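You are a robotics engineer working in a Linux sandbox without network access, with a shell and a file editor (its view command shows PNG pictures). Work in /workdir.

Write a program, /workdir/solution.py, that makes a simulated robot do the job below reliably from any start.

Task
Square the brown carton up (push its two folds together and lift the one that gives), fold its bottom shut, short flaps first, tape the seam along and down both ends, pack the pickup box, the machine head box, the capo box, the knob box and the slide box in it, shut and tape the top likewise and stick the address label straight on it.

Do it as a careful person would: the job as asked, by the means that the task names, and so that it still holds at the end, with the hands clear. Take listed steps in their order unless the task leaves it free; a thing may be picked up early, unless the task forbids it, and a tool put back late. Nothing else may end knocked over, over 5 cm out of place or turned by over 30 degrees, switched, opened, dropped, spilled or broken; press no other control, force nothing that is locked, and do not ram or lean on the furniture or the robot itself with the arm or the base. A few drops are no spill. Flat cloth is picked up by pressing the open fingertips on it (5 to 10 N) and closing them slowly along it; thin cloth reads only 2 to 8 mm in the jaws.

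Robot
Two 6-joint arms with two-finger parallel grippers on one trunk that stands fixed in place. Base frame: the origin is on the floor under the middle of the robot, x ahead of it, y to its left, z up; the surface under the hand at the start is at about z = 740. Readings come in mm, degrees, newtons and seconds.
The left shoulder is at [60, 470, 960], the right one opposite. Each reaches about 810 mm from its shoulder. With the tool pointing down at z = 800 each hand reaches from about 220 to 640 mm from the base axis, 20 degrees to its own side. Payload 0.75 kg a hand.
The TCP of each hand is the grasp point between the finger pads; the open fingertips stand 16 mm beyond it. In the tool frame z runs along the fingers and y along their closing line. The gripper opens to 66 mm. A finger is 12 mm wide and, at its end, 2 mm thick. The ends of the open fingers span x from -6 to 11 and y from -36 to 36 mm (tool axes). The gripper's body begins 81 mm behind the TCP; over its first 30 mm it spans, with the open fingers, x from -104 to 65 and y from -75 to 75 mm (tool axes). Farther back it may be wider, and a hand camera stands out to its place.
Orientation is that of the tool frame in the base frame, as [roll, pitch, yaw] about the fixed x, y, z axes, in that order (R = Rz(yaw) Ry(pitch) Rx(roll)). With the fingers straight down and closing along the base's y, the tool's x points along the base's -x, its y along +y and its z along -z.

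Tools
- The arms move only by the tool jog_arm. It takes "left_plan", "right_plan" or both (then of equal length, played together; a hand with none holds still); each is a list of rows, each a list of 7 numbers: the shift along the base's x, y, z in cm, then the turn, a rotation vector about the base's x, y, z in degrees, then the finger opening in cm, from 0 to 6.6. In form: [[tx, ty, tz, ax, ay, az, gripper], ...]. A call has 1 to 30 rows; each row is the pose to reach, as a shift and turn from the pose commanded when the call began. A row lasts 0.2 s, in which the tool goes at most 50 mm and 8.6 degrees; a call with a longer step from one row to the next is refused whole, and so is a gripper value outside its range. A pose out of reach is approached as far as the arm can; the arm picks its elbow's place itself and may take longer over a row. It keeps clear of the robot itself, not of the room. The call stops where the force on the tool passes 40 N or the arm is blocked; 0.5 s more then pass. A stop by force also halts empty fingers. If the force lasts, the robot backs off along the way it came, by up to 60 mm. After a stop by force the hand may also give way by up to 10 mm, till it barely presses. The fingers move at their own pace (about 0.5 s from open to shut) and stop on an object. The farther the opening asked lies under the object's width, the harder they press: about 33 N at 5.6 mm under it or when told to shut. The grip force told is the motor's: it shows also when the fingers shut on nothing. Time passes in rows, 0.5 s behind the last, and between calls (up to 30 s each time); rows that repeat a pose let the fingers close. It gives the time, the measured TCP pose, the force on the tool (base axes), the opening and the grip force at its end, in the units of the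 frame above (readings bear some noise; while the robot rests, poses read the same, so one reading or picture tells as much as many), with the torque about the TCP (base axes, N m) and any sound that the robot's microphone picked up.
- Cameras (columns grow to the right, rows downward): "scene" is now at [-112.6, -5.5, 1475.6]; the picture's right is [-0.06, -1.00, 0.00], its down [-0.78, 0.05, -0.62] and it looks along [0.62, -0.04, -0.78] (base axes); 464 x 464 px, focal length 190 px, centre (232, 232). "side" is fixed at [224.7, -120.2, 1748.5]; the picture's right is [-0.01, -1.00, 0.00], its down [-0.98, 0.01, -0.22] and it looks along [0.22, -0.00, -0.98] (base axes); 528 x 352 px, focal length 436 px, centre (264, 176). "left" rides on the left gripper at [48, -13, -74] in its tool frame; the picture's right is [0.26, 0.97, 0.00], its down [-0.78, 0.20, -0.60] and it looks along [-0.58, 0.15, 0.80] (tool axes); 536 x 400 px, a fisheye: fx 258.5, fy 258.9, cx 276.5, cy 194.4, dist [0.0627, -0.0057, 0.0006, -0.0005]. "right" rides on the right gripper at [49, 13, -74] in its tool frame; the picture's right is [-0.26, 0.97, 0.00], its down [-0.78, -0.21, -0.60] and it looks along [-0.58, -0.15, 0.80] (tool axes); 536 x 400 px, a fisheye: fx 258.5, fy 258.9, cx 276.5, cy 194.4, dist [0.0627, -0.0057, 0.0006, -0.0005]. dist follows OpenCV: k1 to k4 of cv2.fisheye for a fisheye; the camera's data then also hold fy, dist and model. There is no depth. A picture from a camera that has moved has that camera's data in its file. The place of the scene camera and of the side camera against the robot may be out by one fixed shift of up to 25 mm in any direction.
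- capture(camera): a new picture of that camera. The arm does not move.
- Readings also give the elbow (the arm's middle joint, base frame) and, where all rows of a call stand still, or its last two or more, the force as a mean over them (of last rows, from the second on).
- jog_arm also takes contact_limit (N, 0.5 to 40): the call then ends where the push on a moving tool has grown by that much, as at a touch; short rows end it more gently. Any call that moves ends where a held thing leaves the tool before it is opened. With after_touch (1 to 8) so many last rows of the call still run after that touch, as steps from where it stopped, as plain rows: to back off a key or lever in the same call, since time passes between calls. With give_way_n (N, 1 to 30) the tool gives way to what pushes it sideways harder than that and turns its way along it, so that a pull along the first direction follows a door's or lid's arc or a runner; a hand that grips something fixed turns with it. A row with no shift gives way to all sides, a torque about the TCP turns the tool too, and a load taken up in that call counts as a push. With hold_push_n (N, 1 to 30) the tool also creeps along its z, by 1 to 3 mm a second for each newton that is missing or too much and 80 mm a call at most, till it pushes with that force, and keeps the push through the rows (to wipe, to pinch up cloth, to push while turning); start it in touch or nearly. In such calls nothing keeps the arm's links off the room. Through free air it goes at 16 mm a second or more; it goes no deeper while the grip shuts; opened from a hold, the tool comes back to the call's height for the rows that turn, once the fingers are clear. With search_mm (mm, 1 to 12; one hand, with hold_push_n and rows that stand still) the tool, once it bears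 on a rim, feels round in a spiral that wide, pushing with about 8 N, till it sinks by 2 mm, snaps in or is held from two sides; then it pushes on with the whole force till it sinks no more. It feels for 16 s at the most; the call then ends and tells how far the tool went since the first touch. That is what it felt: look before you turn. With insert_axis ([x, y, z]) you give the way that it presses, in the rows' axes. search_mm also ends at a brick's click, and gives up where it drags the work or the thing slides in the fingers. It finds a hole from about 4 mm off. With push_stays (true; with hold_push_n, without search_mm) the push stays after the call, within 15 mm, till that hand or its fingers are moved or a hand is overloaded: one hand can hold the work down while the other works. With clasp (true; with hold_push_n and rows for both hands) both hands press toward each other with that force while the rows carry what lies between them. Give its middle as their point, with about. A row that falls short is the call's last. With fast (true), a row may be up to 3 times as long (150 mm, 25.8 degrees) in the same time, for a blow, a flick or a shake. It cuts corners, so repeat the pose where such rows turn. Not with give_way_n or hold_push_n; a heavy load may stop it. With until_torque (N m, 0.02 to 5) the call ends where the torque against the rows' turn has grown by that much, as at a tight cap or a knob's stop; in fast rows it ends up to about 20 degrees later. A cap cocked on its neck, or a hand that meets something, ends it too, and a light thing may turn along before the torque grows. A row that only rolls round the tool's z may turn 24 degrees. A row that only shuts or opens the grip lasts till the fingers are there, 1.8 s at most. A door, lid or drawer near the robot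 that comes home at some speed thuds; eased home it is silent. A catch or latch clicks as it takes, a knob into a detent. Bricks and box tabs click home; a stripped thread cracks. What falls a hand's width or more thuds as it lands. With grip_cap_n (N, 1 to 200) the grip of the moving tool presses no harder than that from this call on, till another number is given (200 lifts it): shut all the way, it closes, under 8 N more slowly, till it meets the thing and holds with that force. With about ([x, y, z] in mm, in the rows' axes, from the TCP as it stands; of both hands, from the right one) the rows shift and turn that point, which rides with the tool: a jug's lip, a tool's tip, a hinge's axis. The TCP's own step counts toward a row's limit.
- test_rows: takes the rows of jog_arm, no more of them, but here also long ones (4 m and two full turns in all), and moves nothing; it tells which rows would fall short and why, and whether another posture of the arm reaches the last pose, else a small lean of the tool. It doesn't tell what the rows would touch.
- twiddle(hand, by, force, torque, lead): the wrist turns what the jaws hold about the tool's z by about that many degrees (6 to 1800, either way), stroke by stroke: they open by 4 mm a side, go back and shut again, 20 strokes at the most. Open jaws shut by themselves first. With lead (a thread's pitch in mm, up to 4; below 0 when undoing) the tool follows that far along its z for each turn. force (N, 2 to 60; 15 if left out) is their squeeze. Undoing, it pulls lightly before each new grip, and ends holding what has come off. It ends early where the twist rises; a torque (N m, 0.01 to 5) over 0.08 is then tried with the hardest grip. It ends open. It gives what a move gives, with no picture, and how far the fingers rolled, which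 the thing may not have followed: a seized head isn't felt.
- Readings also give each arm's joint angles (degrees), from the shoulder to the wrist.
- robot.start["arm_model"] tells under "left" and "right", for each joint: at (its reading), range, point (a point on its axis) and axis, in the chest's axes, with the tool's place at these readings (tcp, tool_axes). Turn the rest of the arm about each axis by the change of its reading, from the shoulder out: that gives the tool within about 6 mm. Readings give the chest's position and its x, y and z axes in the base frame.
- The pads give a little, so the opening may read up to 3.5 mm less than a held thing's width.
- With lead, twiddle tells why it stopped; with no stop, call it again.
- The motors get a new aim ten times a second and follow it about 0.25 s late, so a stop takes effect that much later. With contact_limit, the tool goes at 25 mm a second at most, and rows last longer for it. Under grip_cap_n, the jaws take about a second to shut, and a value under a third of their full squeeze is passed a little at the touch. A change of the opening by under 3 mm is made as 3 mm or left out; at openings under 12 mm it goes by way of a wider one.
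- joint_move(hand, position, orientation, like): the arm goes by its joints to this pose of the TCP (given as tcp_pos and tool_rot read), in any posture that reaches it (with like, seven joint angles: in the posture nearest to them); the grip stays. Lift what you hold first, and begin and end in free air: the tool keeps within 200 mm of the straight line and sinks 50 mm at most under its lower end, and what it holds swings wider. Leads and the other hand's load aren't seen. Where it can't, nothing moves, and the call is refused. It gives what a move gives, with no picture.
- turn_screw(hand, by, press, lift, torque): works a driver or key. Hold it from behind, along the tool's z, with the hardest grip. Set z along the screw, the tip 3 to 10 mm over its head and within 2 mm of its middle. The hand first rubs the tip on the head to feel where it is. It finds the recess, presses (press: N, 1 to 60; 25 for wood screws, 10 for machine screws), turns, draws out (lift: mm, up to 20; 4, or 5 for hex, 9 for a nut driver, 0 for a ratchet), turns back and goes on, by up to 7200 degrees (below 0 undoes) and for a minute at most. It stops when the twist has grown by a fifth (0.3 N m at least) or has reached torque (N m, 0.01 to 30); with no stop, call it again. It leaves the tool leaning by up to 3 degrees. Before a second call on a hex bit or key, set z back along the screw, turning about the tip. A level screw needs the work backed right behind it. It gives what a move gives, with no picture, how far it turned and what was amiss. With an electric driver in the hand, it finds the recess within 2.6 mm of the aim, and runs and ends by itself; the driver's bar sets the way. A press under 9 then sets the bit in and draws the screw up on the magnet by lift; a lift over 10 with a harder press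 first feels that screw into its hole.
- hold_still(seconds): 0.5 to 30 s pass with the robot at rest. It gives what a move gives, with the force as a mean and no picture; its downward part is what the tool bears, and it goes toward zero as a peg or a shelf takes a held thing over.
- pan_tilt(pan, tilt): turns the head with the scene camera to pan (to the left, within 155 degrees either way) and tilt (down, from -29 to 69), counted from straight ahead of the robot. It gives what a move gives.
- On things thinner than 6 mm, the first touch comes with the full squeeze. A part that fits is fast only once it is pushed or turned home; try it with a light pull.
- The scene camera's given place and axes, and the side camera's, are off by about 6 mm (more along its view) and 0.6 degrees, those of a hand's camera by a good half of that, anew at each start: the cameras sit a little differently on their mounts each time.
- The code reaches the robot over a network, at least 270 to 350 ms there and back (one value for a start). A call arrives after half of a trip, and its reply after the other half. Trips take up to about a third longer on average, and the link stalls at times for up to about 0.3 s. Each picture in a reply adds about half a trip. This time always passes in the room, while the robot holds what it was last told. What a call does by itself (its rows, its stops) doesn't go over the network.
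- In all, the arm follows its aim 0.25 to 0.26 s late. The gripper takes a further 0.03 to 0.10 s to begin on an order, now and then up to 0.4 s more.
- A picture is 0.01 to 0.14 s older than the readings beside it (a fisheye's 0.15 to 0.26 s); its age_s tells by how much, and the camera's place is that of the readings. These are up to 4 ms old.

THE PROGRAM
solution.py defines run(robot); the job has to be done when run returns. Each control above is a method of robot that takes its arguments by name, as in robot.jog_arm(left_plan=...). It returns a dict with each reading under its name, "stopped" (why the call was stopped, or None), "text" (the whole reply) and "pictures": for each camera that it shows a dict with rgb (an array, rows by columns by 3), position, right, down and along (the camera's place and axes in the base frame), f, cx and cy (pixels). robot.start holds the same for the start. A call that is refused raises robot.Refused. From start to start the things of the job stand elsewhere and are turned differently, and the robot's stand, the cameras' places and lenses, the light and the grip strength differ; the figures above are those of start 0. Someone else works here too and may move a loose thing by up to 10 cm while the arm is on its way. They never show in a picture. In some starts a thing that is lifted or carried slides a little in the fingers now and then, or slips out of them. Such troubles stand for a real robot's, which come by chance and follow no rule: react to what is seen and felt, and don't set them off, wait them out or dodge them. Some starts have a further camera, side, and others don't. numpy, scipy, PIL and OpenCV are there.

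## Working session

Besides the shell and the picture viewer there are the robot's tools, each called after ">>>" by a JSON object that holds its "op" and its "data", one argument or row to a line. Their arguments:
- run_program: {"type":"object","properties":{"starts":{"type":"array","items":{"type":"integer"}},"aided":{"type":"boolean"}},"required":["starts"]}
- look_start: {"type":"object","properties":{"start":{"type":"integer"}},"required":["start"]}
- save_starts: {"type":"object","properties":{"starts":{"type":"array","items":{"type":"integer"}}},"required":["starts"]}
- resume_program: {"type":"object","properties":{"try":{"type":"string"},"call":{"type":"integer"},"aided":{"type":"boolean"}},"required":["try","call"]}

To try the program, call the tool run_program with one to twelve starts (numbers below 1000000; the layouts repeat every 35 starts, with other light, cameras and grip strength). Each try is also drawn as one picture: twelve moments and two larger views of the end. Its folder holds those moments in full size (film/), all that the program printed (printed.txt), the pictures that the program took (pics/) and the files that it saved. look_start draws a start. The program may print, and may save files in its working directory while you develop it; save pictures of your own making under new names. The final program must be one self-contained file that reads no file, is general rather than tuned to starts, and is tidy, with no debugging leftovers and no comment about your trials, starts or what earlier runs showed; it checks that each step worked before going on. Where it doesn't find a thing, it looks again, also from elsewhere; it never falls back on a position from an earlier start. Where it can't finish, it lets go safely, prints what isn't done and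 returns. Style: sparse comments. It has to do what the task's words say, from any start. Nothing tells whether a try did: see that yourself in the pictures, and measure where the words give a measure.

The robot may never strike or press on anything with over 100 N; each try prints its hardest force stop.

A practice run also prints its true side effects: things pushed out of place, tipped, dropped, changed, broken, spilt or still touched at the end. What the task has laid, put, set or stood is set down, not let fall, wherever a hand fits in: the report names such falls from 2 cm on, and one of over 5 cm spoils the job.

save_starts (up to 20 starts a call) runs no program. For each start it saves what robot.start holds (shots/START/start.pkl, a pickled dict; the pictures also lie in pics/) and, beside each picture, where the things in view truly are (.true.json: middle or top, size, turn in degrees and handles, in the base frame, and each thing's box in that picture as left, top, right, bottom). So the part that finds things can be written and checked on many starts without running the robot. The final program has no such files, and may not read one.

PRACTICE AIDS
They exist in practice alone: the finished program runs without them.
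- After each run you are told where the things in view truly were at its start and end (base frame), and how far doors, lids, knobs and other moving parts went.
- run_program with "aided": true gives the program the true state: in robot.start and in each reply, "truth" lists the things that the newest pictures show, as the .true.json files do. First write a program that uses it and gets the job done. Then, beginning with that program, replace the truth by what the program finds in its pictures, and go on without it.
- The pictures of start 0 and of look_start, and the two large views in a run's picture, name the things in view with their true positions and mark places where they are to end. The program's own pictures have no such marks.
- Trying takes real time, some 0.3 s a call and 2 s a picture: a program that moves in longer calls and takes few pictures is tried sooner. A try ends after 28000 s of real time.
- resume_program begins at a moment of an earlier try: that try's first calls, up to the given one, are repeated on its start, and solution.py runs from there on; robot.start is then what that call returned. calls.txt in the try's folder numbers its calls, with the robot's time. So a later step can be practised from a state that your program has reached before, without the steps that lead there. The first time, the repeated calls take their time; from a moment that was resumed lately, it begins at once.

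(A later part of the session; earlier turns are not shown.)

```bash
cd /workdir; ls runs | tail -15; wc -l dev/*.py; ls runs/106_start3 | head -30
```

```text
103_start21
104_start21
105_start28
106_start0
106_start13
106_start14
106_start17
106_start2
106_start26
106_start3
106_start33
106_start4
106_start6
106_start7
106_start8
   117 dev/aid.py
   593 dev/base.py
    24 dev/bench.py
    24 dev/cam.py
    15 dev/cart.py
     8 dev/ck.py
    22 dev/clasp.py
    35 dev/col.py
   546 dev/core.py
    10 dev/dbg.py
    49 dev/dry.py
   519 dev/eyes.py
    24 dev/f1.py
     6 dev/f2.py
     8 dev/f3.py
    17 dev/f4.py
    19 dev/feas.py
     1 dev/first.py
    52 dev/flap.py
     8 dev/gp.py
    15 dev/gunlib.py
    15 dev/gunpos.py
     4 dev/head.py
   907 dev/job.py
    32 dev/kin.py
    30 dev/lay.py
    48 dev/lib0.py
    13 dev/main.py
    18 dev/mont.py
    17 dev/moved.py
    12 dev/off.py
    17 dev/ortho.py
    18 dev/pic.py
   280 dev/plans.py
    47 dev/rp.py
   162 dev/sight.py
    54 dev/stub.py
     4 dev/t1.py
     4 dev/t2.py
    12 dev/t3.py
    12 dev/t4.py
     5 dev/t5.py
    29 dev/t6.py
   101 dev/things.py
    15 dev/tidy.py
    10 dev/v1.py
    48 dev/v2.py
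    17 dev/v3.py
    21 dev/v4.py
    14 dev/v5.py
    12 dev/v6.py
    21 dev/v7.py
     6 dev/v8.py
    10 dev/v9.py
    20 dev/x1.py
    18 dev/x2.py
     1 dev/x3.py
  4166 total
calls.txt
ck_1.pkl
ck_2.pkl
ck_3.pkl
ck_4.pkl
ck_5.pkl
ck_6.pkl
film
film.png
log.txt
looks.pkl
pics
printed.txt
solution.py
```

```bash
cd /workdir; cat dev/job.py
```

```text
# ---------------------------------------------------------------- the job

GUN_BALLS = np.array([(*ROLL, 62), (*ROLLER, 30), (90, -30, 0, 35), (-130, -18, 0, 20)], float)
ON_SIDE = Pose((0, HIGH / 2 - 64, WIDE + 2))
ALONG_FINGERS = np.array([(0, 0, 16), (0, 0, -60)], float)
STACKS = (("machine head box", "capo box", "knob box"), ("pickup box", "slide box"))


def far_from(places, points, distance):
    return np.all([np.linalg.norm(points - place, axis=1) > distance for place in places], axis=0)


class Job:
    def __init__(self, robot):
        self.rig = Rig(robot)
        self.left, self.right = self.rig.arms
        self.room, self.eyes = self.rig.room, Eyes(self.rig)
        self.hold = self.first_hold = self.gun_home = self.sticker = self.work = self.lying = self.flat = None
        self.packed, self.claims, self.awkward, self.skimming = {}, {}, False, -2.5
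        self.barred, self.spoilt = [], []

    @property
    def carton(self):
        return self.eyes.carton

    def steps(self):
        return [("find the things", self.eyes.survey), ("make room", self.make_room), ("square the carton up", self.square),
                ("stand it bottom up", self.upend), ("fold the bottom shut", self.fold_shut), ("tape the bottom", self.tape),
                ("turn it on its side", self.turn_on_side), ("stand it upright", self.upend), ("spread the flaps", self.spread),
                ("pack the boxes", self.pack), ("fold the top shut", self.fold_shut), ("tape the top", self.tape),
                ("stick the label on", self.label)]

    def do(self, step):
        self.retry(lambda _: step() or True, 3, "a move keeps failing")

    def let_go(self):
        """Set down what the hands hold, and take them away."""
        failures = (Trouble, self.rig.robot.Refused)
        with suppress(*failures):
            self.retry(self.return_gun, 2, "the tape gun isn't put back")
        for arm in self.rig.arms:
            with suppress(*failures):
                if arm.load:
                    self.rig.move({arm: arm.aim - EZ * (arm.aim.p[2] - TABLE - 15)}, step=5, contact_limit=10)
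            arm.bear()
            self.rig.fingers(arm, max(30, min(66, arm.width + 20)))
        with suppress(*failures):
            self.draw_back()
            self.eyes.stand_back()

    # -- small means

    def retry(self, action, times, failure):
        """Repeat an action till it tells that its aim is reached."""
        for attempt in range(times):
            try:
                if action(attempt):
                    return
            except Mishap as mishap:
                print("trying again:", mishap)
                log('MISHAP', mishap)
                self.awkward = isinstance(mishap, Awkward)
                self.draw_back()
        raise Trouble(failure)

    def draw_back(self):
        for arm in self.rig.arms:
            back, up = -arm.aim.R[:, 2] * 35, EZ * 65
            for shifts in ((back, back + up), (back + up,), (up,), (back,)):
                way = [arm.aim + shift for shift in shifts]
                if arm.aim.p[2] < 1020 and arm.follow(dense([arm.aim, *way])):
                    with suppress(Mishap):
                        self.rig.move({arm: way}, step=12)
                    break

    def together(self, ways, **options):
        """Both hands through their legs at once, whatever the legs' lengths."""
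        count = max(map(len, ways.values()))
        self.rig.move({arm: [way[min(k, len(way) - 1)] for k in range(count)] for arm, way in ways.items()}, **options)

    def feel(self, poses, push):
        """Go down from some poses till each hand bears with some force on what lies there. Gives the further shifts."""
        idle, shifts = {arm: arm.force[2] for arm in poses}, {arm: np.zeros(3) for arm in poses}
        for _ in range(4 if DRY else 8):
            lacking = {arm: push - (arm.force[2] - idle[arm]) for arm in poses if arm.force[2] - idle[arm] < push - 2}
            if not lacking:
                break
            for arm in lacking:
                shifts[arm] = shifts[arm] - EZ * np.clip(lacking[arm] / 2.5, 2, 4)
            self.rig.move({arm: poses[arm] + shifts[arm] for arm in lacking})
        return shifts

    def bear_on(self, arm, deepest, push):
        """Go on toward a pose in steps, till the hand bears down with some force."""
        for k, pose in enumerate(dense([arm.aim, deepest], 4)[1:]):
            # At first the joints' friction adds to the reading.
            if arm.force[2] < push or k < 2 and np.linalg.norm(arm.force) < push + 6:
                self.rig.move({arm: pose})

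    def heard(self):
        return re.findall(r"rip|snap", " ".join(self.rig.sounds))

    # -- the small boxes

    def outline(self, pose, size, ends=0.0, sides=0.0):
        """Points all over a box's top, with margins."""
        return pose @ np.array([(x * (size[0] / 2 + ends), y * (size[1] / 2 + sides), size[2] / 2 - 8)
                                for x in np.linspace(-1, 1, 5) for y in np.linspace(-1, 1, 4)])

    def spots(self, name, centre, claimed=False):
        """Free places for a box on the table, the nearest to a point first."""
        size, free = self.eyes.sizes[name], self.eyes.free & ~np.asarray(claimed)
        blocks = [block for other, block in self.room.items() if other not in ("table", "stand", name)]
        fingers = [(box, V(36, self.eyes.sizes[other][1] + 44, 80)) for other, box in self.eyes.boxes.items() if other != name]
        gaps, clear = gauge(blocks), gauge(blocks + fingers)
        inner = ndimage.binary_erosion(free, iterations=5) & ndimage.binary_erosion(self.eyes.top, iterations=8)
        grid = GRID[::3, ::3][inner[::3, ::3]] + EZ * (TABLE + size[2] / 2)
        grid = grid[(clear(dots(grid)) > size[1] / 2) & (grid[:, 0] < 620) & far_from(self.spoilt, grid, 25)]
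        for point in sorted(grid, key=lambda p: np.linalg.norm(p[:2] - centre)):
            for spot in (place(*point, yaw) for yaw in range(0, 360, 30)):
                outline, gripped = self.outline(spot, size, 6, 6), self.outline(spot, size, -20, 20)
                if (charted(free, outline[None]).all() and min(clear(dots(outline)).min(), gaps(dots(gripped)).min()) > 3
                        and self.room.clutter.query(np.vstack([outline, gripped]) - EZ * 15)[0].min() > 18):
                    yield spot

    def reachable(self, arm, tool, name, limit=28, ignore=(), height=85):
        return bool(arm.postures(tool)) and self.rig.rate(arm, [tool + EZ * height, tool], ("table", name, *ignore))[0] < limit

    def pickable(self, name, arm, box=None, limit=28, packing=False):
        """The holds by which an arm can take a box, those with room for the fingers first."""
        box, size = box or self.eyes.boxes[name], self.eyes.sizes[name]
        gaps = self.room.gauge(("table", name))
        rooms = [(gaps(finger_balls(box @ hold, min(66, size[1] + 24))).min(), hold) for hold in box_holds(size, packing)]
        for room, hold in sorted(rooms, key=lambda pair: (pair[0] < 3, pair[0] < 7)):
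            tool = box @ hold
            barred = any(np.linalg.norm(tool @ ALONG_FINGERS - points, axis=1).max() < 7 for points in self.barred)
            if room > -4 and not barred and self.reachable(arm, tool, name, limit):
                yield hold

    def pick(self, name, arm, hold):
        """Grip a box. False where it lies otherwise than was thought."""
        size, box, rig = self.eyes.sizes[name], self.eyes.boxes[name], self.rig
        rig.begin(arm, [[[box @ hold + EZ * 85, box @ hold]]], min(66, size[1] + 24), ("table", name))
        for height, slack in ((32, 25), (0, 7)):
            rig.settle(arm)
            # A hold stays barred if the hand doesn't get there.
            self.barred.append(box @ hold @ ALONG_FINGERS)
            seen = self.eyes.look_at_box(name, arm) or (box if height else None)
            if seen is None or max(seen.gap(box)) > slack or np.any(self.eyes.sizes[name] != size):
                self.draw_back()
                return False
            box = seen
            rig.move({arm: box @ hold + EZ * height}, step=16 if height else 8)
            self.barred.pop()
        if DRY: globals()["HELD"] = size[1]
        if not size[1] - 7 < rig.fingers(arm, 0) < size[1] + 6:
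            rig.fingers(arm, 66)
            raise Mishap(f"the {name} isn't gripped")
        note(self, 'gripped ' + name, arm)
        del self.room[name]
        middle = hold.inv() @ (V(-1, 0, 1)[:, None] * EX * (size[0] - size[1]) / 2)
        arm.bear(0.1, np.column_stack([middle, [size[1] * 0.65] * 3]))
        return True

    def set_down(self, name, arm, hold, goal, ignore=()):
        rig, tool = self.rig, goal() @ hold
        above = 968 - tool.p[2] if ignore else 70
        rig.begin(arm, [[[tool + EZ * above, tool + EZ * 20]]], None, ("table", *BOXES, *ignore))
        rig.settle(arm)
        hold = self.eyes.box_in_hand(name, arm, hold)
        tool = goal(arm) @ hold
        rig.move({arm: [tool + EZ * above, tool + EZ * 22]}, step=12)
        rig.settle(arm)
        note(self, 'over', arm)
        rig.move({arm: tool - EZ * 2}, step=5)
        note(self, 'down', arm)
        if arm.now.p[2] > tool.p[2] + 14:
            raise Mishap(f"the {name} doesn't go down")
        self.eyes.put_box(name, arm.now @ hold.inv())
        arm.bear()
        rig.fingers(arm, min(66, self.eyes.sizes[name][1] + 16))
        with suppress(Mishap):
            rig.move({arm: tool + EZ * above}, step=15)

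    def carry(self, name, arm, hold, goal, ignore=()):
        """Take a box and set it down where goal() tells, or else back where it was. Tells whether it got there."""
        if not self.pick(name, arm, hold):
            return False
        size, origin, tries = self.eyes.sizes[name], self.eyes.boxes[name], 3 if ignore else 1
        for attempt in range(tries + 3):
            try:
                self.rig.move({arm: arm.aim + EZ * max(0, (845 if attempt == 0 else 968) - arm.aim.p[2])}, step=16)
                self.set_down(name, arm, hold, *((goal, ignore) if attempt < tries else (lambda *_: origin,)))
                return attempt < tries
            except Mishap as mishap:
                print("trying again:", mishap)
                log('CARRY', mishap, arm.width)
                if self.rig.fingers(arm, 0) < size[1] - 9:
                    arm.bear()
                    self.eyes.put_box(name, arm.now @ hold.inv())
                    raise Mishap(f"the {name} has slipped out") from None
                self.spoilt += [goal().p] * (attempt == 0 and not ignore)
        raise Trouble(f"the {name} can't be set down")

    def relocate(self, name, centre, claimed=False, suits=None):
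        """Move a box to a free place on the table with whichever arm can."""
        suits = suits or (lambda spot: any(self.pickable(name, self.left, spot, 16)))
        for arm in self.rig.arms:
            holds = list(islice(self.pickable(name, arm), 6))
            for spot in islice(self.spots(name, centre, claimed), 400) if holds else ():
                hold = next((hold for hold in holds if self.reachable(arm, spot @ hold, name, 22)), None)
                if hold and suits(spot):
                    log('relocate', name, arm.name, self.eyes.boxes[name].p, spot.p, spot.yaw)
                    self.eyes.stand_back(self.rig.other(arm))
                    self.carry(name, arm, hold, lambda *_: spot)
                    return True
        return False

    def rake(self, name):
        """Draw a box nearer that neither hand can take, clear of the other boxes if that can be done."""
        box, size, rig, ignore = self.eyes.boxes[name], self.eyes.sizes[name], self.rig, ("table", name)
        for shoved, swerve, arm in product(((), BOXES), (0, 30, -30, 55, -55), rig.arms):
            out = Rz(swerve) @ unit((box.p - arm.shoulder) * V(1, 1, 0))
            ahead = self.outline(box - out * 55, size)
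            if self.room.gauge((*ignore, *shoved))(dots(ahead)).min() < 0 or not charted(self.eyes.top, ahead[None] - EX * 25).all():
                continue
            plans = [plan for plan in rake_plans(arm, box, size, out) if far_from(self.spoilt, plan[1][0].p[None], 14)]
            plan = rig.choose(arm, plans, ignore)[1]
            if plan:
                log('rake', name, arm.name, swerve, len(shoved), plan[1][0].p)
                self.eyes.stand_back(rig.other(arm))
                rig.begin(arm, [plan], 66, ignore)
                seen = self.eyes.look_at_box(name, arm)
                if seen and seen.gap(box)[0] < 12:
                    self.spoilt.append(plan[1][0].p)
                    near, down, pull, leave = rig.begin(arm, [[[pose + (seen.p - box.p) for pose in leg] for leg in plan]], 0, ignore)
                    rig.move({arm: near[1]})
                    rig.settle(arm)
                    rig.move({arm: down + pull + leave}, step=6)
                    self.eyes.put_box(name, seen - out * 48)
                return True
        return False

    def clear(self, views=None):
        """Bring the boxes off the parts of the table that are claimed, and within the left hand's reach."""
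        claimed = np.any(list(self.claims.values()), axis=0)
        covered = lambda name: charted(claimed, self.outline(self.eyes.boxes[name], self.eyes.sizes[name])[None]).sum()

        def step(attempt):
            self.eyes.look_at_boxes(None if attempt else views)
            far = [name for name in self.eyes.boxes if "flat" in self.claims and not any(self.pickable(name, self.left))]
            names = sorted((name for name in self.eyes.boxes if covered(name) or name in far), key=covered)
            log('in the way', names, [(n, self.eyes.boxes[n].p, round(self.eyes.boxes[n].yaw)) for n in far])
            return not (any(self.relocate(name, V(380, 260), claimed) for name in names)
                        or any(self.relocate(name, V(300, 20)) for name in far)
                        or any(self.rake(name) for name in far))
        self.retry(step, 24, "the boxes are in the carton's way")

    # -- making room

    def site(self, name, spots, sweep, tasks):
        """Claim the best of some places for a stage of the work. The places come as (cost, pose);
        sweep(pose) gives the points that the carton passes, tasks(pose) what the arms are to do."""
        ignore = ("table", "carton", *BOXES)
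        gaps, best = self.room.gauge(ignore + ("stand",)), (np.inf, None, None)
        for cost, spot in sorted(spots, key=lambda pair: pair[0]):
            if cost >= best[0]:
                break
            shapes = [dots(sweep(spot))]
            gap = gaps(shapes[0]).min()
            cost += max(0, 30 - gap) + 5 * max(0, 14 - gap)
            for arm, plans in tasks(spot):
                if cost < best[0]:
                    more, _, path = self.rig.choose(arm, plans, ignore)
                    cost += more
                    shapes += [np.vstack([arm.balls(q) for q in path])] if path else []
< truncated lines 279-597 >
...range(4) == 5 - k, self.carton.flaps, 90))
        return leave

    # -- taping

    def can_hoist(self, gun, limit):
        return self.rig.choose(self.right, gun_plans(gun), ("gun", "table"), lenient=True)[0] < limit

    def gun_goals(self, gun):
        """Where to bring a gun that can't be taken up, the best first: to a handy place, and there over its edge."""
        flat, rest = place(*gun.p[:2], TABLE + 29, gun.yaw), max(GUN_RESTS, key=lambda rest: rest.R[2] @ gun.R[2])
        home, gaps = self.gun_home or place(*flat.p, 10), self.room.gauge(("gun", "table"))
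        rolls = [gun.toward(flat, 0.56)] if rest.R[2, 2] < 0.5 else []
        if home.gap(flat)[0] < 70:
            yield from rolls
        for _, spot in sorted(around(home, (0, 40, -40), (0, 40, -40), (0, -15)), key=lambda pair: pair[0]):
            if (max(gun.gap(spot @ rest)) > 12 and gaps(np.column_stack([spot @ GUN_BALLS[:, :3], GUN_BALLS[:, 3]])).min() > 0
                    and self.can_hoist(spot, 40)):
                # The wrist may not turn as far as is needed in one go.
                yield from (gun.toward(spot @ rest, part) for part in (1, 0.6, 0.3))
        yield from rolls

    def ready_gun(self):
        """Look at the gun, and set it right if it has fallen over or lies where it can't be taken up."""
        rig, arm, ignore = self.rig, self.right, ("gun", "table")
        for _ in range(7):
            gun = self.eyes.find_gun()
            if gun.R[2, 2] > 0.999 and self.can_hoist(gun, 80):
                return gun
            if gun.R[2, 2] < -0.5:
                raise Trouble("the tape gun lies on its wrong side")
            goal = next((goal for goal in self.gun_goals(gun) if rig.choose(arm, shove_plans(gun, goal), ("gun",), lenient=True)[0] < 70), None)
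            log('SHOVE GUN', goal and (goal.p, round(goal.yaw), goal.R[2]))
            if goal is None:
                break
            near, grip, shove, leave = rig.begin(arm, shove_plans(gun, goal), 58, ("gun",))
            rig.settle(arm)
            rig.move({arm: near[1:] + grip}, step=10)
            rig.fingers(arm, 0)
            with suppress(Mishap):
                rig.move({arm: shove}, step=8, swing=4)
            note(self, 'shoved', arm)
            rig.fingers(arm, 52)
            self.eyes.put_gun(goal)
            rig.move({arm: leave}, step=10)
            self.eyes.stand_back(arm)
        raise Trouble("the tape gun can't be set right")

    def fetch_gun(self):
        rig, arm, gun = self.rig, self.right, self.ready_gun()
        plans = inside(gun.inv(), [rig.begin(arm, gun_plans(gun), 55, ("gun", "table"))])
        for slack in (25, 7):
            rig.settle(arm)
            if not self.eyes.look_at_gun() or max(self.eyes.gun.gap(gun)) > slack:
                raise Mishap("the tape gun has moved")
            gun = self.eyes.gun
            near, grip, lift = inside(gun, plans)[0]
            rig.move({arm: near[1] if slack > 10 else grip}, step=10)
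        if not 15 < rig.fingers(arm, 0) < 45 and not DRY:
            rig.fingers(arm, 55)
            raise Mishap("the tape gun isn't gripped")
        note(self, 'gun gripped', arm)
        del self.room["gun"], self.room["gun handle"]
        gun = gun.turned(EZ * (heading(grip[0].R[:, 2]) - gun.yaw), arm.now.p)
        self.first_hold, self.gun_home = gun.inv() @ arm.now, self.gun_home or gun
        self.carry_gun(self.first_hold)
        rig.move({arm: lift}, step=10, swing=4)
        note(self, 'hoisted', arm)

    def carry_gun(self, hold):
        """Take note of how the gun lies in the hand. False where it has turned far from how it was gripped."""
        self.hold = hold
        self.right.bear(0.5, np.column_stack([hold.inv() @ GUN_BALLS[:, :3], GUN_BALLS[:, 3]]))
        return hold.gap(self.first_hold)[1] < 16

    def has_gun(self):
        if self.hold and self.right.width < 10 and not DRY:
            self.eyes.put_gun(place(*(self.right.now @ self.hold.inv()).p[:2], self.gun_home.p[2], self.gun_home.yaw))
            self.right.bear()
            self.hold = None
            self.eyes.stand_back()
        return self.hold is not None

    def return_gun(self, _=0):
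        rig, arm = self.rig, self.right
        if self.gun_home is None:
            return True
        if not self.has_gun():
            self.fetch_gun()

        def plans():
            # A gun that hangs askew turns back in the fingers as the table takes it.
            last = self.hold if self.carry_gun(self.hold) else self.first_hold
            return [[[pose @ self.hold.toward(last, k / 5) for k, pose in enumerate(way[::-1])]] for way in hoists(self.gun_home)]
        rig.begin(arm, plans(), None, ("table",))
        self.hold = self.eyes.gun_in_hand(arm, self.hold)
        down, = rig.begin(arm, plans(), None, ("table",))
        rig.settle(arm)
        rig.move({arm: down[1:]}, step=10, swing=4)
        rig.move({arm: down[-1] - EZ * 7}, step=4)
        note(self, 'gun down', arm)
        arm.bear()
        self.eyes.put_gun(self.gun_home)
        self.hold = self.gun_home = None
        rig.fingers(arm, 55)
        with suppress(Mishap):
            rig.move({arm: arm.aim + EZ * 63})
        return True

    def tape(self):
        def step(attempt):
            if attempt:
                self.fold_shut()
            try:
                self.retry(self.start_tape, 4, "the tape doesn't take")
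                self.run_tape()
            except Trouble as trouble:
                print("trying again:", trouble)
                log('MISHAP', trouble)
                self.draw_back()
            self.retry(self.return_gun, 4, "the tape gun isn't put back")
            self.eyes.stand_back()
            along, down_ends = self.eyes.seam_taped()
            if along and not down_ends and attempt >= 2:
                print("not made sure: the tape down the ends")
            return along and (down_ends or attempt >= 2)
        self.retry(step, 5, "the seam isn't taped")

    def tape_way(self):
        plans = tape_plans(self.carton.frame, self.hold)
        return next((plan for plan in plans if self.rig.rate(self.right, sum(plan, []), ("carton",), lenient=True)[0] < 60), plans[-1])

    def start_tape(self, attempt):
        """With the flaps held down, press the tape's end on the carton's wall and draw it up to the rim."""
        rig, left, right, eyes = self.rig, self.left, self.right, self.eyes
        eyes.stand_back(left)
        if not self.has_gun():
            self.fetch_gun()
        for _ in range(3):
            rig.begin(right, [self.tape_way()], None, ("carton",))
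            views, hold = eyes.see(), self.hold
            if not self.carry_gun(eyes.gun_in_hand(right, hold, views)) and attempt != 2:
                self.return_gun()
                raise Mishap("the tape gun has turned in the fingers")
            if max(hold.gap(self.hold)) < 4:
                break
        eyes.look_at_carton(views)
        near, press, _ = rig.begin(left, span_plans(self.carton.frame), 66, ("carton",))
        rig.settle(left)
        rig.move({left: near[1:] + press}, step=8)
        note(self, 'span', left)
        eyes.expect(flaps=(90, 90, 90, 90))
        if eyes.look_at_carton().flaps[2:].min() < 75:
            raise Mishap("the long flaps aren't pressed down")
        near, start = self.tape_way()[:2]
        rig.move({right: near[:2]}, step=15)
        rig.settle(right)
        rig.sounds.clear()
        for harder in (0, 8):
            rig.move({right: near[2:] + [pose - self.carton.frame.R[:, 0] * harder for pose in start]}, step=4)
            note(self, 'tape', right, roller=True)
            if "rip" in self.heard() or DRY:
                return True
        rig.move({right: near[1]}, step=8)
        raise Mishap("no tape comes off the roll")

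    def run_tape(self):
        """Once the tape sticks, the gun has to go on to where it cuts it."""
        rig, left, right = self.rig, self.left, self.right

        def roll(poses, step):
            for pose in poses:
                with suppress(Mishap):
                    rig.move({right: pose}, step=step, swing=step / 2)
                note(self, 'tape', right, roller=True)
        first, *rest = self.tape_way()[2:]
        roll(first, 5)
        try:
            rig.move({left: left.aim + EZ * 70}, step=8)
            ahead = np.vstack([right.balls(q) for q in (right.follow(dense(sum(rest, [right.aim]))) or [right.q])[::3]])
            rig.begin(left, steady_plans(self.carton.frame), 22, ("carton",), ahead)
            self.eyes.look_at_carton()
            _, touch, (firm,), _ = rig.begin(left, steady_plans(self.carton.frame), 22, ("carton",), ahead)
            rig.move({left: touch}, step=6)
            self.bear_on(left, firm, 12)
            note(self, 'steady', left)
        except Mishap as mishap:
            print("going on with the carton not held:", mishap)
            self.eyes.stand_back(left)
        second, wall, off = self.tape_way()[3:]
        roll(second + wall[:1], 5)
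        # Tape comes off only under some force, which shows in how far the arm gives.
        inward, roller = self.carton.frame.R[:, 0], self.hold.inv() @ ROLLER
        lacking = np.clip(13.5 - (right.aim @ roller - right.now @ roller) @ inward, 0, 8)
        for harder in (0, 7, 14):
            down = [pose + inward * (lacking + harder) for pose in wall]
            roll(down[1::-1] if harder else down[:1], 5)
            rig.sounds.clear()
            roll(down[1:], 5)
            if self.heard()[:1] == ["rip"] or DRY:
                break
        roll(off, 6)
        rig.move({left: left.aim + EZ * 78}, step=10)
        self.eyes.stand_back(left)

    # -- packing

    def pack(self):
        self.claims.clear()
        for name in BOXES:
            self.retry(lambda _: self.pack_box(name), 8, f"the {name} isn't packed")

    def pack_box(self, name):
        eyes, arm = self.eyes, self.right
        eyes.look_at_boxes()
        size, side = eyes.sizes[name], int(name in STACKS[1])
        floor = sum(eyes.sizes[other][2] for other in STACKS[side] if other in self.packed)

        def goal(watcher=None):
            if watcher:
                eyes.look_at_carton()
            return self.carton.frame @ place((2 * side - 1) * (40 + min(16, size[0] / 2 - 18)), 0,
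                                             6 - HIGH + floor + size[2] / 2, end + 180 * (1 - side))

        for hold in self.pickable(name, arm, packing=True):
            end = 0 if hold.p[0] < 0 else 180
            if self.reachable(arm, goal() @ hold, name, ignore=("carton",), height=180):
                self.eyes.stand_back(self.left)
                if self.carry(name, arm, hold, goal, ("carton",)):
                    self.packed[name] = eyes.boxes.pop(name)
                    del self.room[name]
                    return True
                return False
        # The left hand brings it, or else a box that is in the way, to where the right hand can take it.
        centre = V(295, 5)
        others = sorted(set(eyes.boxes) - {name}, key=lambda other: np.linalg.norm(eyes.boxes[other].p[:2] - centre))
        hand_over = lambda limit: self.relocate(
            name, centre, suits=lambda spot: spot.p[1] < 90 and any(self.pickable(name, arm, spot, limit, True)))
        if not (hand_over(12) or any(self.relocate(other, V(380, 300)) for other in others
                                     if np.linalg.norm(eyes.boxes[other].p[:2] - centre) < 140)
                or hand_over(24) or not any(self.pickable(name, self.left)) and self.rake(name)):
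            raise Trouble(f"the {name} is out of reach")

    # -- the label

    def label(self):
        self.retry(self.peel, 5, "the label isn't taken")
        self.retry(self.lay, 3, "the label isn't laid on")
        self.retry(self.smooth, 3, "the label isn't pressed down")

    def plan_label(self, label):
        """Which hand is to take the label and how, and where the carton must stand for that."""
        rig, ways = self.rig, []
        for cost, work in sorted(around(self.work, (0, 35), (0, -45, -75), (0, -15)), key=lambda pair: pair[0]):
            self.room["carton"] = Carton(work + EZ * UPRIGHT, True, 90, [90] * 4, True).block()
            for arm in rig.arms:
                spot = label_spot(work + EZ * UPRIGHT, arm)
                base = cost - 3 * arm.side + rig.choose(rig.other(arm), dab_plans(spot, (52, -50)), ("carton",))[0]
                ways += [(base + hold.gap(label_holds()[0])[0] + rig.choose(arm, [peel_plan(label, hold)], ("feeder",))[0]
                          + rig.choose(arm, [lay_plan(spot, hold)], ("carton",))[0], work, arm, hold) for hold in label_holds()]
            if min(way[0] for way in ways) < cost + 40:
                break
        self.eyes.expect()
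        return min(ways, key=lambda way: way[0])[1:]

    def peel(self, attempt):
        rig, eyes = self.rig, self.eyes
        self.work, *self.sticker = self.plan_label(eyes.look_at_label())
        arm, hold = self.sticker
        self.find_carton()
        label = eyes.look_at_label()
        rig.begin(arm, [peel_plan(label, hold)], 30, ("feeder",))
        rig.settle(arm)
        near, pinch, peel = rig.begin(arm, [peel_plan(eyes.look_at_label(), hold)], 30, ("feeder",))
        rig.move({arm: near[1]}, step=10)
        rig.settle(arm)
        rig.move({arm: pinch[0] + eyes.label.R[:, 0] * 2 * attempt}, step=8)
        rig.fingers(arm, 0)
        rig.move({arm: peel}, step=6)
        return not eyes.label_on_feeder()

    def lay(self, _):
        rig, (arm, hold) = self.rig, self.sticker
        other = rig.other(arm)
        rig.begin(arm, [lay_plan(label_spot(self.carton.frame, arm), hold)], None, ("carton",))
        self.eyes.look_at_carton()
        near, lay, leave = lay_plan(label_spot(self.carton.frame, arm), hold)
        rig.move({arm: near[1]})
        rig.settle(arm)
        rig.move({arm: lay}, step=6)
        note(self, 'laid', arm)
        near, dabs, _ = rig.begin(other, dab_plans(label_spot(self.carton.frame, arm), (46, 30, 14, 0)), 0, ("carton",))
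        rig.move({other: near[1]})
        rig.settle(other)
        with suppress(Mishap):
            rig.move({other: dabs}, step=7)
        rig.fingers(arm, 14)
        rig.move({arm: leave}, step=5)
        rig.move({other: other.aim + EZ * 25})
        return True

    def smooth(self, attempt):
        rig, arm = self.rig, self.sticker[0]
        other = rig.other(arm)
        self.eyes.stand_back(*[arm, other][:attempt + 1])
        self.eyes.look_at_carton()
        spot = label_spot(self.carton.frame, arm) + EZ * 2 * attempt
        near, dabs, leave = rig.begin(other, dab_plans(spot, (-7, -17, -28, -39, -50, 7, 22, 38, 52)), 0, ("carton",))
        rig.move({other: near[1:] + dabs + leave}, step=7)
        self.eyes.stand_back()
        return self.eyes.label_on_carton(label_spot(self.carton.frame, arm))
```

```bash
cd /workdir; sed -n 279,600p dev/job.py
```

```text
            best = min(best, (cost, spot, shapes), key=lambda b: b[0])
        if best[1] is None:
            raise Trouble("there is no room to work on the carton")
        log('site', name, round(best[0]), best[1].p, round(best[1].yaw), round(gaps(best[2][0]).min()))
        ring = np.array([Rz(a) @ EX for a in range(0, 360, 30)])
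        low = [balls[balls[:, 2] - balls[:, 3] < TABLE + 52] for balls in best[2]]
        self.claims[name] = np.any([patch((balls[:, None, :3] + ring * (balls[:, None, 3:] + 20)).reshape(-1, 3))
                                    for balls in low if len(balls)], axis=0)
        return best[1]

    def lay_out(self):
        """Choose where the carton is to stand, to lie on its side and to be opened."""
        left, right, now = self.left, self.right, self.carton.frame

        def standing(spot):
            low, high = spot + EZ * UPRIGHT, spot + EZ * BOTTOM_UP
            yield from ((left, short_flap_plans(rim)) for rim in (low, high))
            yield from ((left, near_flap_plans(low, -18)), (left, span_plans(low)), (left, steady_plans(low)))
            yield from ((right, far_flap_plans(low, -18)), (right, wedge_plans(low)))
            yield from ((arm, spread_plans(arm, low, 0)) for arm in (left, right))
        self.work = self.site("standing", around(WORK, (0, -12), (0, -15, -30), (0, -5)),
                              lambda spot: Carton(spot + EZ * UPRIGHT, True, 90, (0, 0, -30, -30), True).sweep([spot, spot]), standing)

        shut = Carton(self.work + EZ * BOTTOM_UP, True, 90, [90] * 4)
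        upright, turning = self.work + EZ * UPRIGHT, lambda spot: (shut.frame - EZ * 64, spot @ ON_SIDE, 90)
        self.lying = self.site(
            "lying", around(place(452, -170, TABLE, -66), (0, -15, -30), (0, -15, -30, -45, -60), (0, 7, 14)),
            lambda spot: np.vstack([shut.sweep(clasp_way(*turning(spot))),
                                    Carton(spot, floored=True).sweep(swing_way(Carton(spot, floored=True), upright))]),
            lambda spot: [(arm, clasp_plans(arm, *turning(spot))) for arm in (left, right)]
            + [(right, swing_plans(Carton(spot, floored=True), upright))])

        corners = cuboid((408, 264, 0))[0] + EX * WIDE
        moved = lambda spot: np.linalg.norm(spot @ corners - now @ corners, axis=1).mean()
        spots = [place(x, y, TABLE, yaw) for x in range(350, 451, 20) for y in range(-310, 21, 15)
                 for yaw in {np.clip(now.yaw, -100, -76), -104, -96, -88, -76}]
        self.flat = self.site(
            "flat", [(0, now)] + [(4 + moved(spot) / 12, spot) for spot in spots],
            lambda spot: np.vstack([self.carton.sweep([now, spot], spot is not now),
                                    Carton(spot).sweep(swing_way(Carton(spot), shut.frame))]),
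            lambda spot: [(left, stop_plans(spot)), (right, prise_plans(spot, 44)), (left, crease_plans(spot)),
                          (right, swing_plans(Carton(spot, skew=86), shut.frame))]
            + [(left, drag_plans(left, now.toward(spot, 0.5), spot, (-70, -108)))] * int(now.gap(spot)[1] > 5))

    def make_room(self):
        self.eyes.look_at_carton()
        self.lay_out()
        self.clear()

        def step(attempt):
            now = self.find_carton().frame
            gap, twist = now.gap(self.flat)
            if gap < 12 + 3 * attempt and twist < 5 + attempt:
                return True
            self.drag(now, self.flat, twist > 4 + attempt)
        self.retry(step, 7, "the flat carton doesn't slide")

    def drag(self, start, goal, turning):
        rig, ignore = self.rig, ("table", "carton")
        goal = start.toward(goal, min(1, 35 / max(start.gap(goal)[1], 1)))
        plans = {self.left: drag_plans(self.left, start, goal, (-70, -108)), self.right: drag_plans(self.right, start, goal, (190, 150))}
        if not turning or any(rig.choose(arm, plans[arm], ignore)[1] is None for arm in plans):
            middle = V(WIDE, 0, 0)
            goal = start + (goal @ middle - start @ middle)
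            plans = {self.right: drag_plans(self.right, start, goal, [WIDE])}
        legs = {arm: rig.begin(arm, plans[arm], 40, ignore) for arm in plans}
        rig.move({arm: legs[arm][0] for arm in legs}, step=15)
        deeper = self.feel({arm: legs[arm][0][-1] for arm in legs}, 11)
        note(self, 'drag1', *legs)
        rig.move({arm: [pose + deeper[arm] for pose in legs[arm][1]] for arm in legs}, step=8)
        note(self, 'drag2', *legs)
        rig.move({arm: legs[arm][2] for arm in legs}, step=12)
        self.eyes.expect(frame=goal, skew=2)

    # -- squaring up

    def square(self):
        def step(attempt):
            skew = self.find_carton().skew
            if skew > 82 - max(0, attempt - 1):
                return True
            if 7 < skew < 22:
                # Half open, it would tip up whole, so it is pressed flat again.
                self.drag(self.carton.frame, self.flat, False)
            stop = self.set_stop()
            if skew < 22:
                self.prise(stop, attempt)
            self.crease(stop)
        self.retry(step, 9, "the carton doesn't square up")

    def approach(self, arm, plans, grip):
        """Go to the start of some plans, look at the carton from there and correct the start."""
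        self.rig.begin(arm, plans(self.carton), grip, ("table", "carton"))
        self.rig.settle(arm)
        return self.rig.begin(arm, plans(self.eyes.look_at_carton()), grip, ("table", "carton"))

    def skim(self, arm, near, down, ahead, height):
        """Fingers that are pressed along the table jam, so they feel for it and then go at a height over it."""
        self.rig.move({arm: near}, step=12)
        self.rig.settle(arm)
        self.rig.move({arm: down}, step=4)
        clear = EZ * (np.clip(arm.now.p[2] - down.p[2], 0, 11) + height)
        note(self, 'felt', arm)
        self.rig.move({arm: [down + clear, ahead + clear]}, step=4)

    def set_stop(self):
        near, (down, ahead), (upright,), leave = self.approach(self.left, lambda tube: stop_plans(tube.frame), 0)
        ahead = ahead if self.carton.skew < 22 else upright
        self.skim(self.left, near[1], down, ahead, 3)
        self.rig.move({self.left: ahead}, step=4)
        note(self, 'stop', self.left)
        return upright, leave

    def prise(self, stop, attempt):
        rig, left, right = self.rig, self.left, self.right
        near, touch, lift, swing, leave = self.approach(right, lambda tube: prise_plans(tube.frame, 44 + 4 * min(attempt, 3)), 66)
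        # The next time, the fingers go higher if they jam now, and else lower.
        height, self.skimming = self.skimming, min(self.skimming + 1.5, 1)
        self.skim(right, near[1], *touch, height)
        self.skimming = max(height - 2, -4.5)
        note(self, 'touch', left, right)
        rig.move({right: lift}, step=4)
        note(self, 'lifted', left, right)
        if (right.now.p - right.aim.p) @ self.carton.frame.R[:, 0] > 30:
            rig.move({right: lift[::-1] + [near[1]]}, step=10)
            raise Mishap("the fold doesn't lift")
        self.together({left: [stop[0]], right: swing}, step=8)
        note(self, 'swung', left, right)
        self.eyes.expect(skew=30)
        rig.move({right: leave + [leave[-1] + EZ * 40]}, step=10)

    def crease(self, stop):
        rig, left, right = self.rig, self.left, self.right
        near, cradle, (firm,), leave = self.approach(right, lambda tube: cradle_plans(tube.frame, tube.skew), 45)
        if self.carton.skew < 20:
            raise Mishap("the carton has fallen flat")
        rig.move({right: near[1]}, step=12)
        rig.settle(right)
        rig.move({right: cradle}, step=6)
        note(self, 'arc', left, right)
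        self.bear_on(right, firm, 19)
        note(self, 'cradled', left, right)
        rig.move({left: stop[1]}, step=10)
        self.eyes.expect(skew=90)
        near, fold, back = self.approach(left, lambda tube: crease_plans(tube.frame), 0)
        if abs(self.carton.skew - 90) < 12:
            self.bear_on(right, firm + self.carton.frame.R[:, 0] * np.clip(2.5 * (self.carton.skew - 91), -10, 10), 27)
            note(self, 'firm', right)
            rig.move({left: near + fold}, step=8)
            note(self, 'creased', left, right)
            rig.move({left: back}, step=12)
            self.eyes.expect(skew=85, flaps=(48, 0, 0, 0))
        rig.move({right: leave}, step=5)

    # -- turning it

    def swings(self, carton, goal):
        """Plans to carry the carton by a flap that keep it clear of what stands near, if there are any."""
        gaps = self.room.gauge(("table", "stand", "carton"))

        def cost(swerve):
            gap = gaps(dots(carton.sweep(swing_way(carton, goal, swerve), 2))).min()
            return np.linalg.norm(swerve) / 6 + 2 * max(0, 20 - gap)
        swerves = sorted(map(np.array, product((0, -30), (0, -35, -70, 35), (0, 20))), key=cost)
        for limit, swerve in product((40, np.inf), swerves):
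            plans = swing_plans(carton, goal, swerve)
            if self.rig.choose(self.right, plans, ("carton",), lenient=True)[0] < limit:
                log('swerve', swerve, round(cost(swerve)))
                return plans
        return None

    def swing(self, carton, goal):
        """Carry the carton by a flap till it is as a goal has it. False where the arm can't."""
        rig, arm, plans = self.rig, self.right, self.swings(carton, goal.rim)
        if not plans:
            return False
        back, (pinch,), carry, (down,), leave = rig.begin(arm, plans, 34, ("carton",))
        rig.settle(arm)
        rig.move({arm: pinch}, step=10)
        if not 0.5 < rig.fingers(arm, 0) < 7 and not DRY:
            rig.fingers(arm, 34)
            rig.move({arm: back})
            raise Mishap("the flap isn't gripped")
        arm.bear(0.1)
        try:
            rig.move({arm: carry}, step=10, swing=4)
            note(self, 'upended', arm)
            rig.move({arm: down - EZ * 2}, step=4)
        finally:
            arm.bear()
            rig.fingers(arm, 34)
            self.eyes.expect(**vars(goal))
        rig.move({arm: leave}, step=12)
        return True

    def upend(self):
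        def step(_):
            carton = self.find_carton()
            if carton.standing:
                self.claims.pop("lying" if carton.floored else "flat", None)
                return True
            rim = self.work + EZ * (UPRIGHT if carton.floored else BOTTOM_UP)
            if not self.swing(carton, carton.but(frame=rim, standing=True)):
                raise Awkward("the right arm can't stand the carton up from there")
        self.retry(step, 6, "the carton isn't stood on end")

    def clasp(self, start, end, quarter=0):
        rig = self.rig
        legs = {arm: rig.begin(arm, clasp_plans(arm, start, end, quarter), 0, ("carton",)) for arm in rig.arms}
        rig.move({arm: legs[arm][0][1] for arm in legs})
        rig.settle(*rig.arms)
        rig.move({arm: legs[arm][1] for arm in legs}, step=3)
        note(self, 'clasp0', *rig.arms)
        # Fingertips that press too hard lodge in the card, so the squeeze is set by how far the arms give.
        inward = {arm: start.R[:, 0] * arm.side for arm in legs}
        more = (13 - sum((arm.aim.p - arm.now.p) @ inward[arm] for arm in legs)) / 2
        squeeze = {arm: Pose(arm.aim.R.T @ inward[arm] * more) for arm in legs}
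        for k, size in ((1, 3), (2, 10), (3, 4)):
            rig.move({arm: [pose @ squeeze[arm] for pose in legs[arm][k]] for arm in legs}, step=size, swing=4)
            note(self, f'clasp{k}', *rig.arms)
        rig.move({arm: arm.now for arm in legs}, step=4)
        note(self, 'eased', *rig.arms)
        rig.move({arm: [pose + (arm.aim.p - legs[arm][3][0].p) for pose in legs[arm][4]] for arm in legs}, step=8)
        note(self, 'let go', *rig.arms)

    def find_carton(self):
        """Look at the carton, and set it back if it has got away from where the hands can work on it."""
        for _ in range(3):
            self.eyes.stand_back()
            views = self.eyes.see()
            carton = self.eyes.look_at_carton(views)
            if self.claims:
                self.clear(views)
            goal = self.work + EZ * (carton.frame.p[2] - TABLE) if carton.standing else self.lying if carton.floored else self.flat
            slack = (8, 3) if self.awkward else (30, 9) if carton.standing else (np.inf, np.inf)
            self.awkward = False
            if np.all(np.less(carton.frame.gap(goal), slack)):
                break
            limp = not carton.floored and carton.flaps[:2].min() < 70
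            if carton.skew < 65 and not carton.standing:
                self.drag(carton.frame, goal, carton.frame.gap(goal)[1] > 4)
            elif not (limp and self.swing(carton, carton.but(frame=goal))):
                middle = EZ * (-45 if carton.standing else WIDE)
                self.clasp(carton.frame + middle, goal + middle)
                self.eyes.expect(frame=goal)
        return carton

    def turn_on_side(self):
        def step(_):
            carton = self.find_carton()
            if not carton.standing:
                return True
            self.clasp(carton.frame - EZ * 64, self.lying @ ON_SIDE, 90)
            self.eyes.expect(frame=self.lying, standing=False, flaps=(0, 0, 0, 0), floored=True)
        self.retry(step, 6, "the carton isn't turned over")

    # -- flaps

    def spread(self):
        rig = self.rig

        def step(_):
            carton = self.find_carton()
            if carton.flaps[2:].max() < -8:
                return True
            legs = {arm: rig.begin(arm, spread_plans(arm, carton.frame, max(angle, -4)), 0, ("carton",))
                    for arm, angle in zip(rig.arms, carton.flaps[:1:-1])}
            rig.settle(*rig.arms)
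            for k in range(3):
                rig.move({arm: legs[arm][k] for arm in legs}, step=8)
                note(self, f'spread{k}', *rig.arms)
            self.eyes.expect(flaps=(0, 0, -18, -18))
        self.retry(step, 5, "the flaps don't stay open")

    def fold_shut(self):
        """The carton slides away from a flap that is being folded, so the other hand always bears on it."""
        rig, left, right = self.rig, self.left, self.right

        def step(attempt):
            near, far = self.find_carton().flaps[2:]
            if min(near, far) > 40:
                return True
            wedged = near <= 40 and far < 20
            if wedged:
                self.fold_short((95, 90, 99)[attempt % 3])
            first, second = (left, right) if wedged or near > 40 else (right, left)
            leave = self.fold_long(first)
            if wedged:
                rig.move({right: right.aim + EZ * max(0, self.carton.frame.p[2] + 112 - right.aim.p[2])}, step=12)
            if self.eyes.look_at_carton().flaps[2 if first is left else 3] < 65:
                raise Mishap("a long flap isn't down")
            rig.move({second: self.fold_long(second)}, step=12)
            rig.move({first: leave}, step=8)
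            self.eyes.expect(flaps=(90, 90, 50, 50))
        self.retry(step, 8, "the flaps don't stay folded")

    def fold_short(self, depth):
        rig, left, right, carton = self.rig, self.left, self.right, self.carton
        first = rig.begin(left, short_flap_plans(carton.frame, depth), 66, ("carton",))
        second = rig.begin(right, wedge_plans(carton.frame), 66, ("carton",))
        rig.settle(left, right)
        way = [first[1][1] + EZ * 50] * 2 + first[1][2:] if carton.flaps[0] > 25 else first[0][1:] + first[1]
        self.together({left: way, right: second[0][1:] + second[1]}, step=8)
        note(self, 'short flaps', left, right)
        rig.move({right: second[2]}, step=5)
        note(self, 'wedge', left, right)
        rig.move({left: first[2]}, step=12)
        self.eyes.expect(flaps=(90, 90, *carton.flaps[2:]))
        rig.begin(left, near_flap_plans(carton.frame, carton.flaps[2]), 66, ("carton",))
        if self.eyes.look_at_carton().flaps[:2].min() < 72:
            raise Mishap("a short flap has sprung up")

    def fold_long(self, arm):
        """Fold a long flap and bear on it. Gives the way off it."""
        k, plans, grip = (2, near_flap_plans, 66) if arm is self.left else (3, far_flap_plans, 0)
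        near, fold, leave = self.rig.begin(arm, plans(self.carton.frame, self.carton.flaps[k]), grip, ("carton",))
        self.rig.move({arm: near[1:] + fold}, step=8 if k == 2 else 6)
        note(self, 'near flap' if k == 2 else 'far flap', *self.rig.arms)
        self.eyes.expect(flaps=np.where(np.arange(4) == 5 - k, self.carton.flaps, 90))
        return leave

    # -- taping
```

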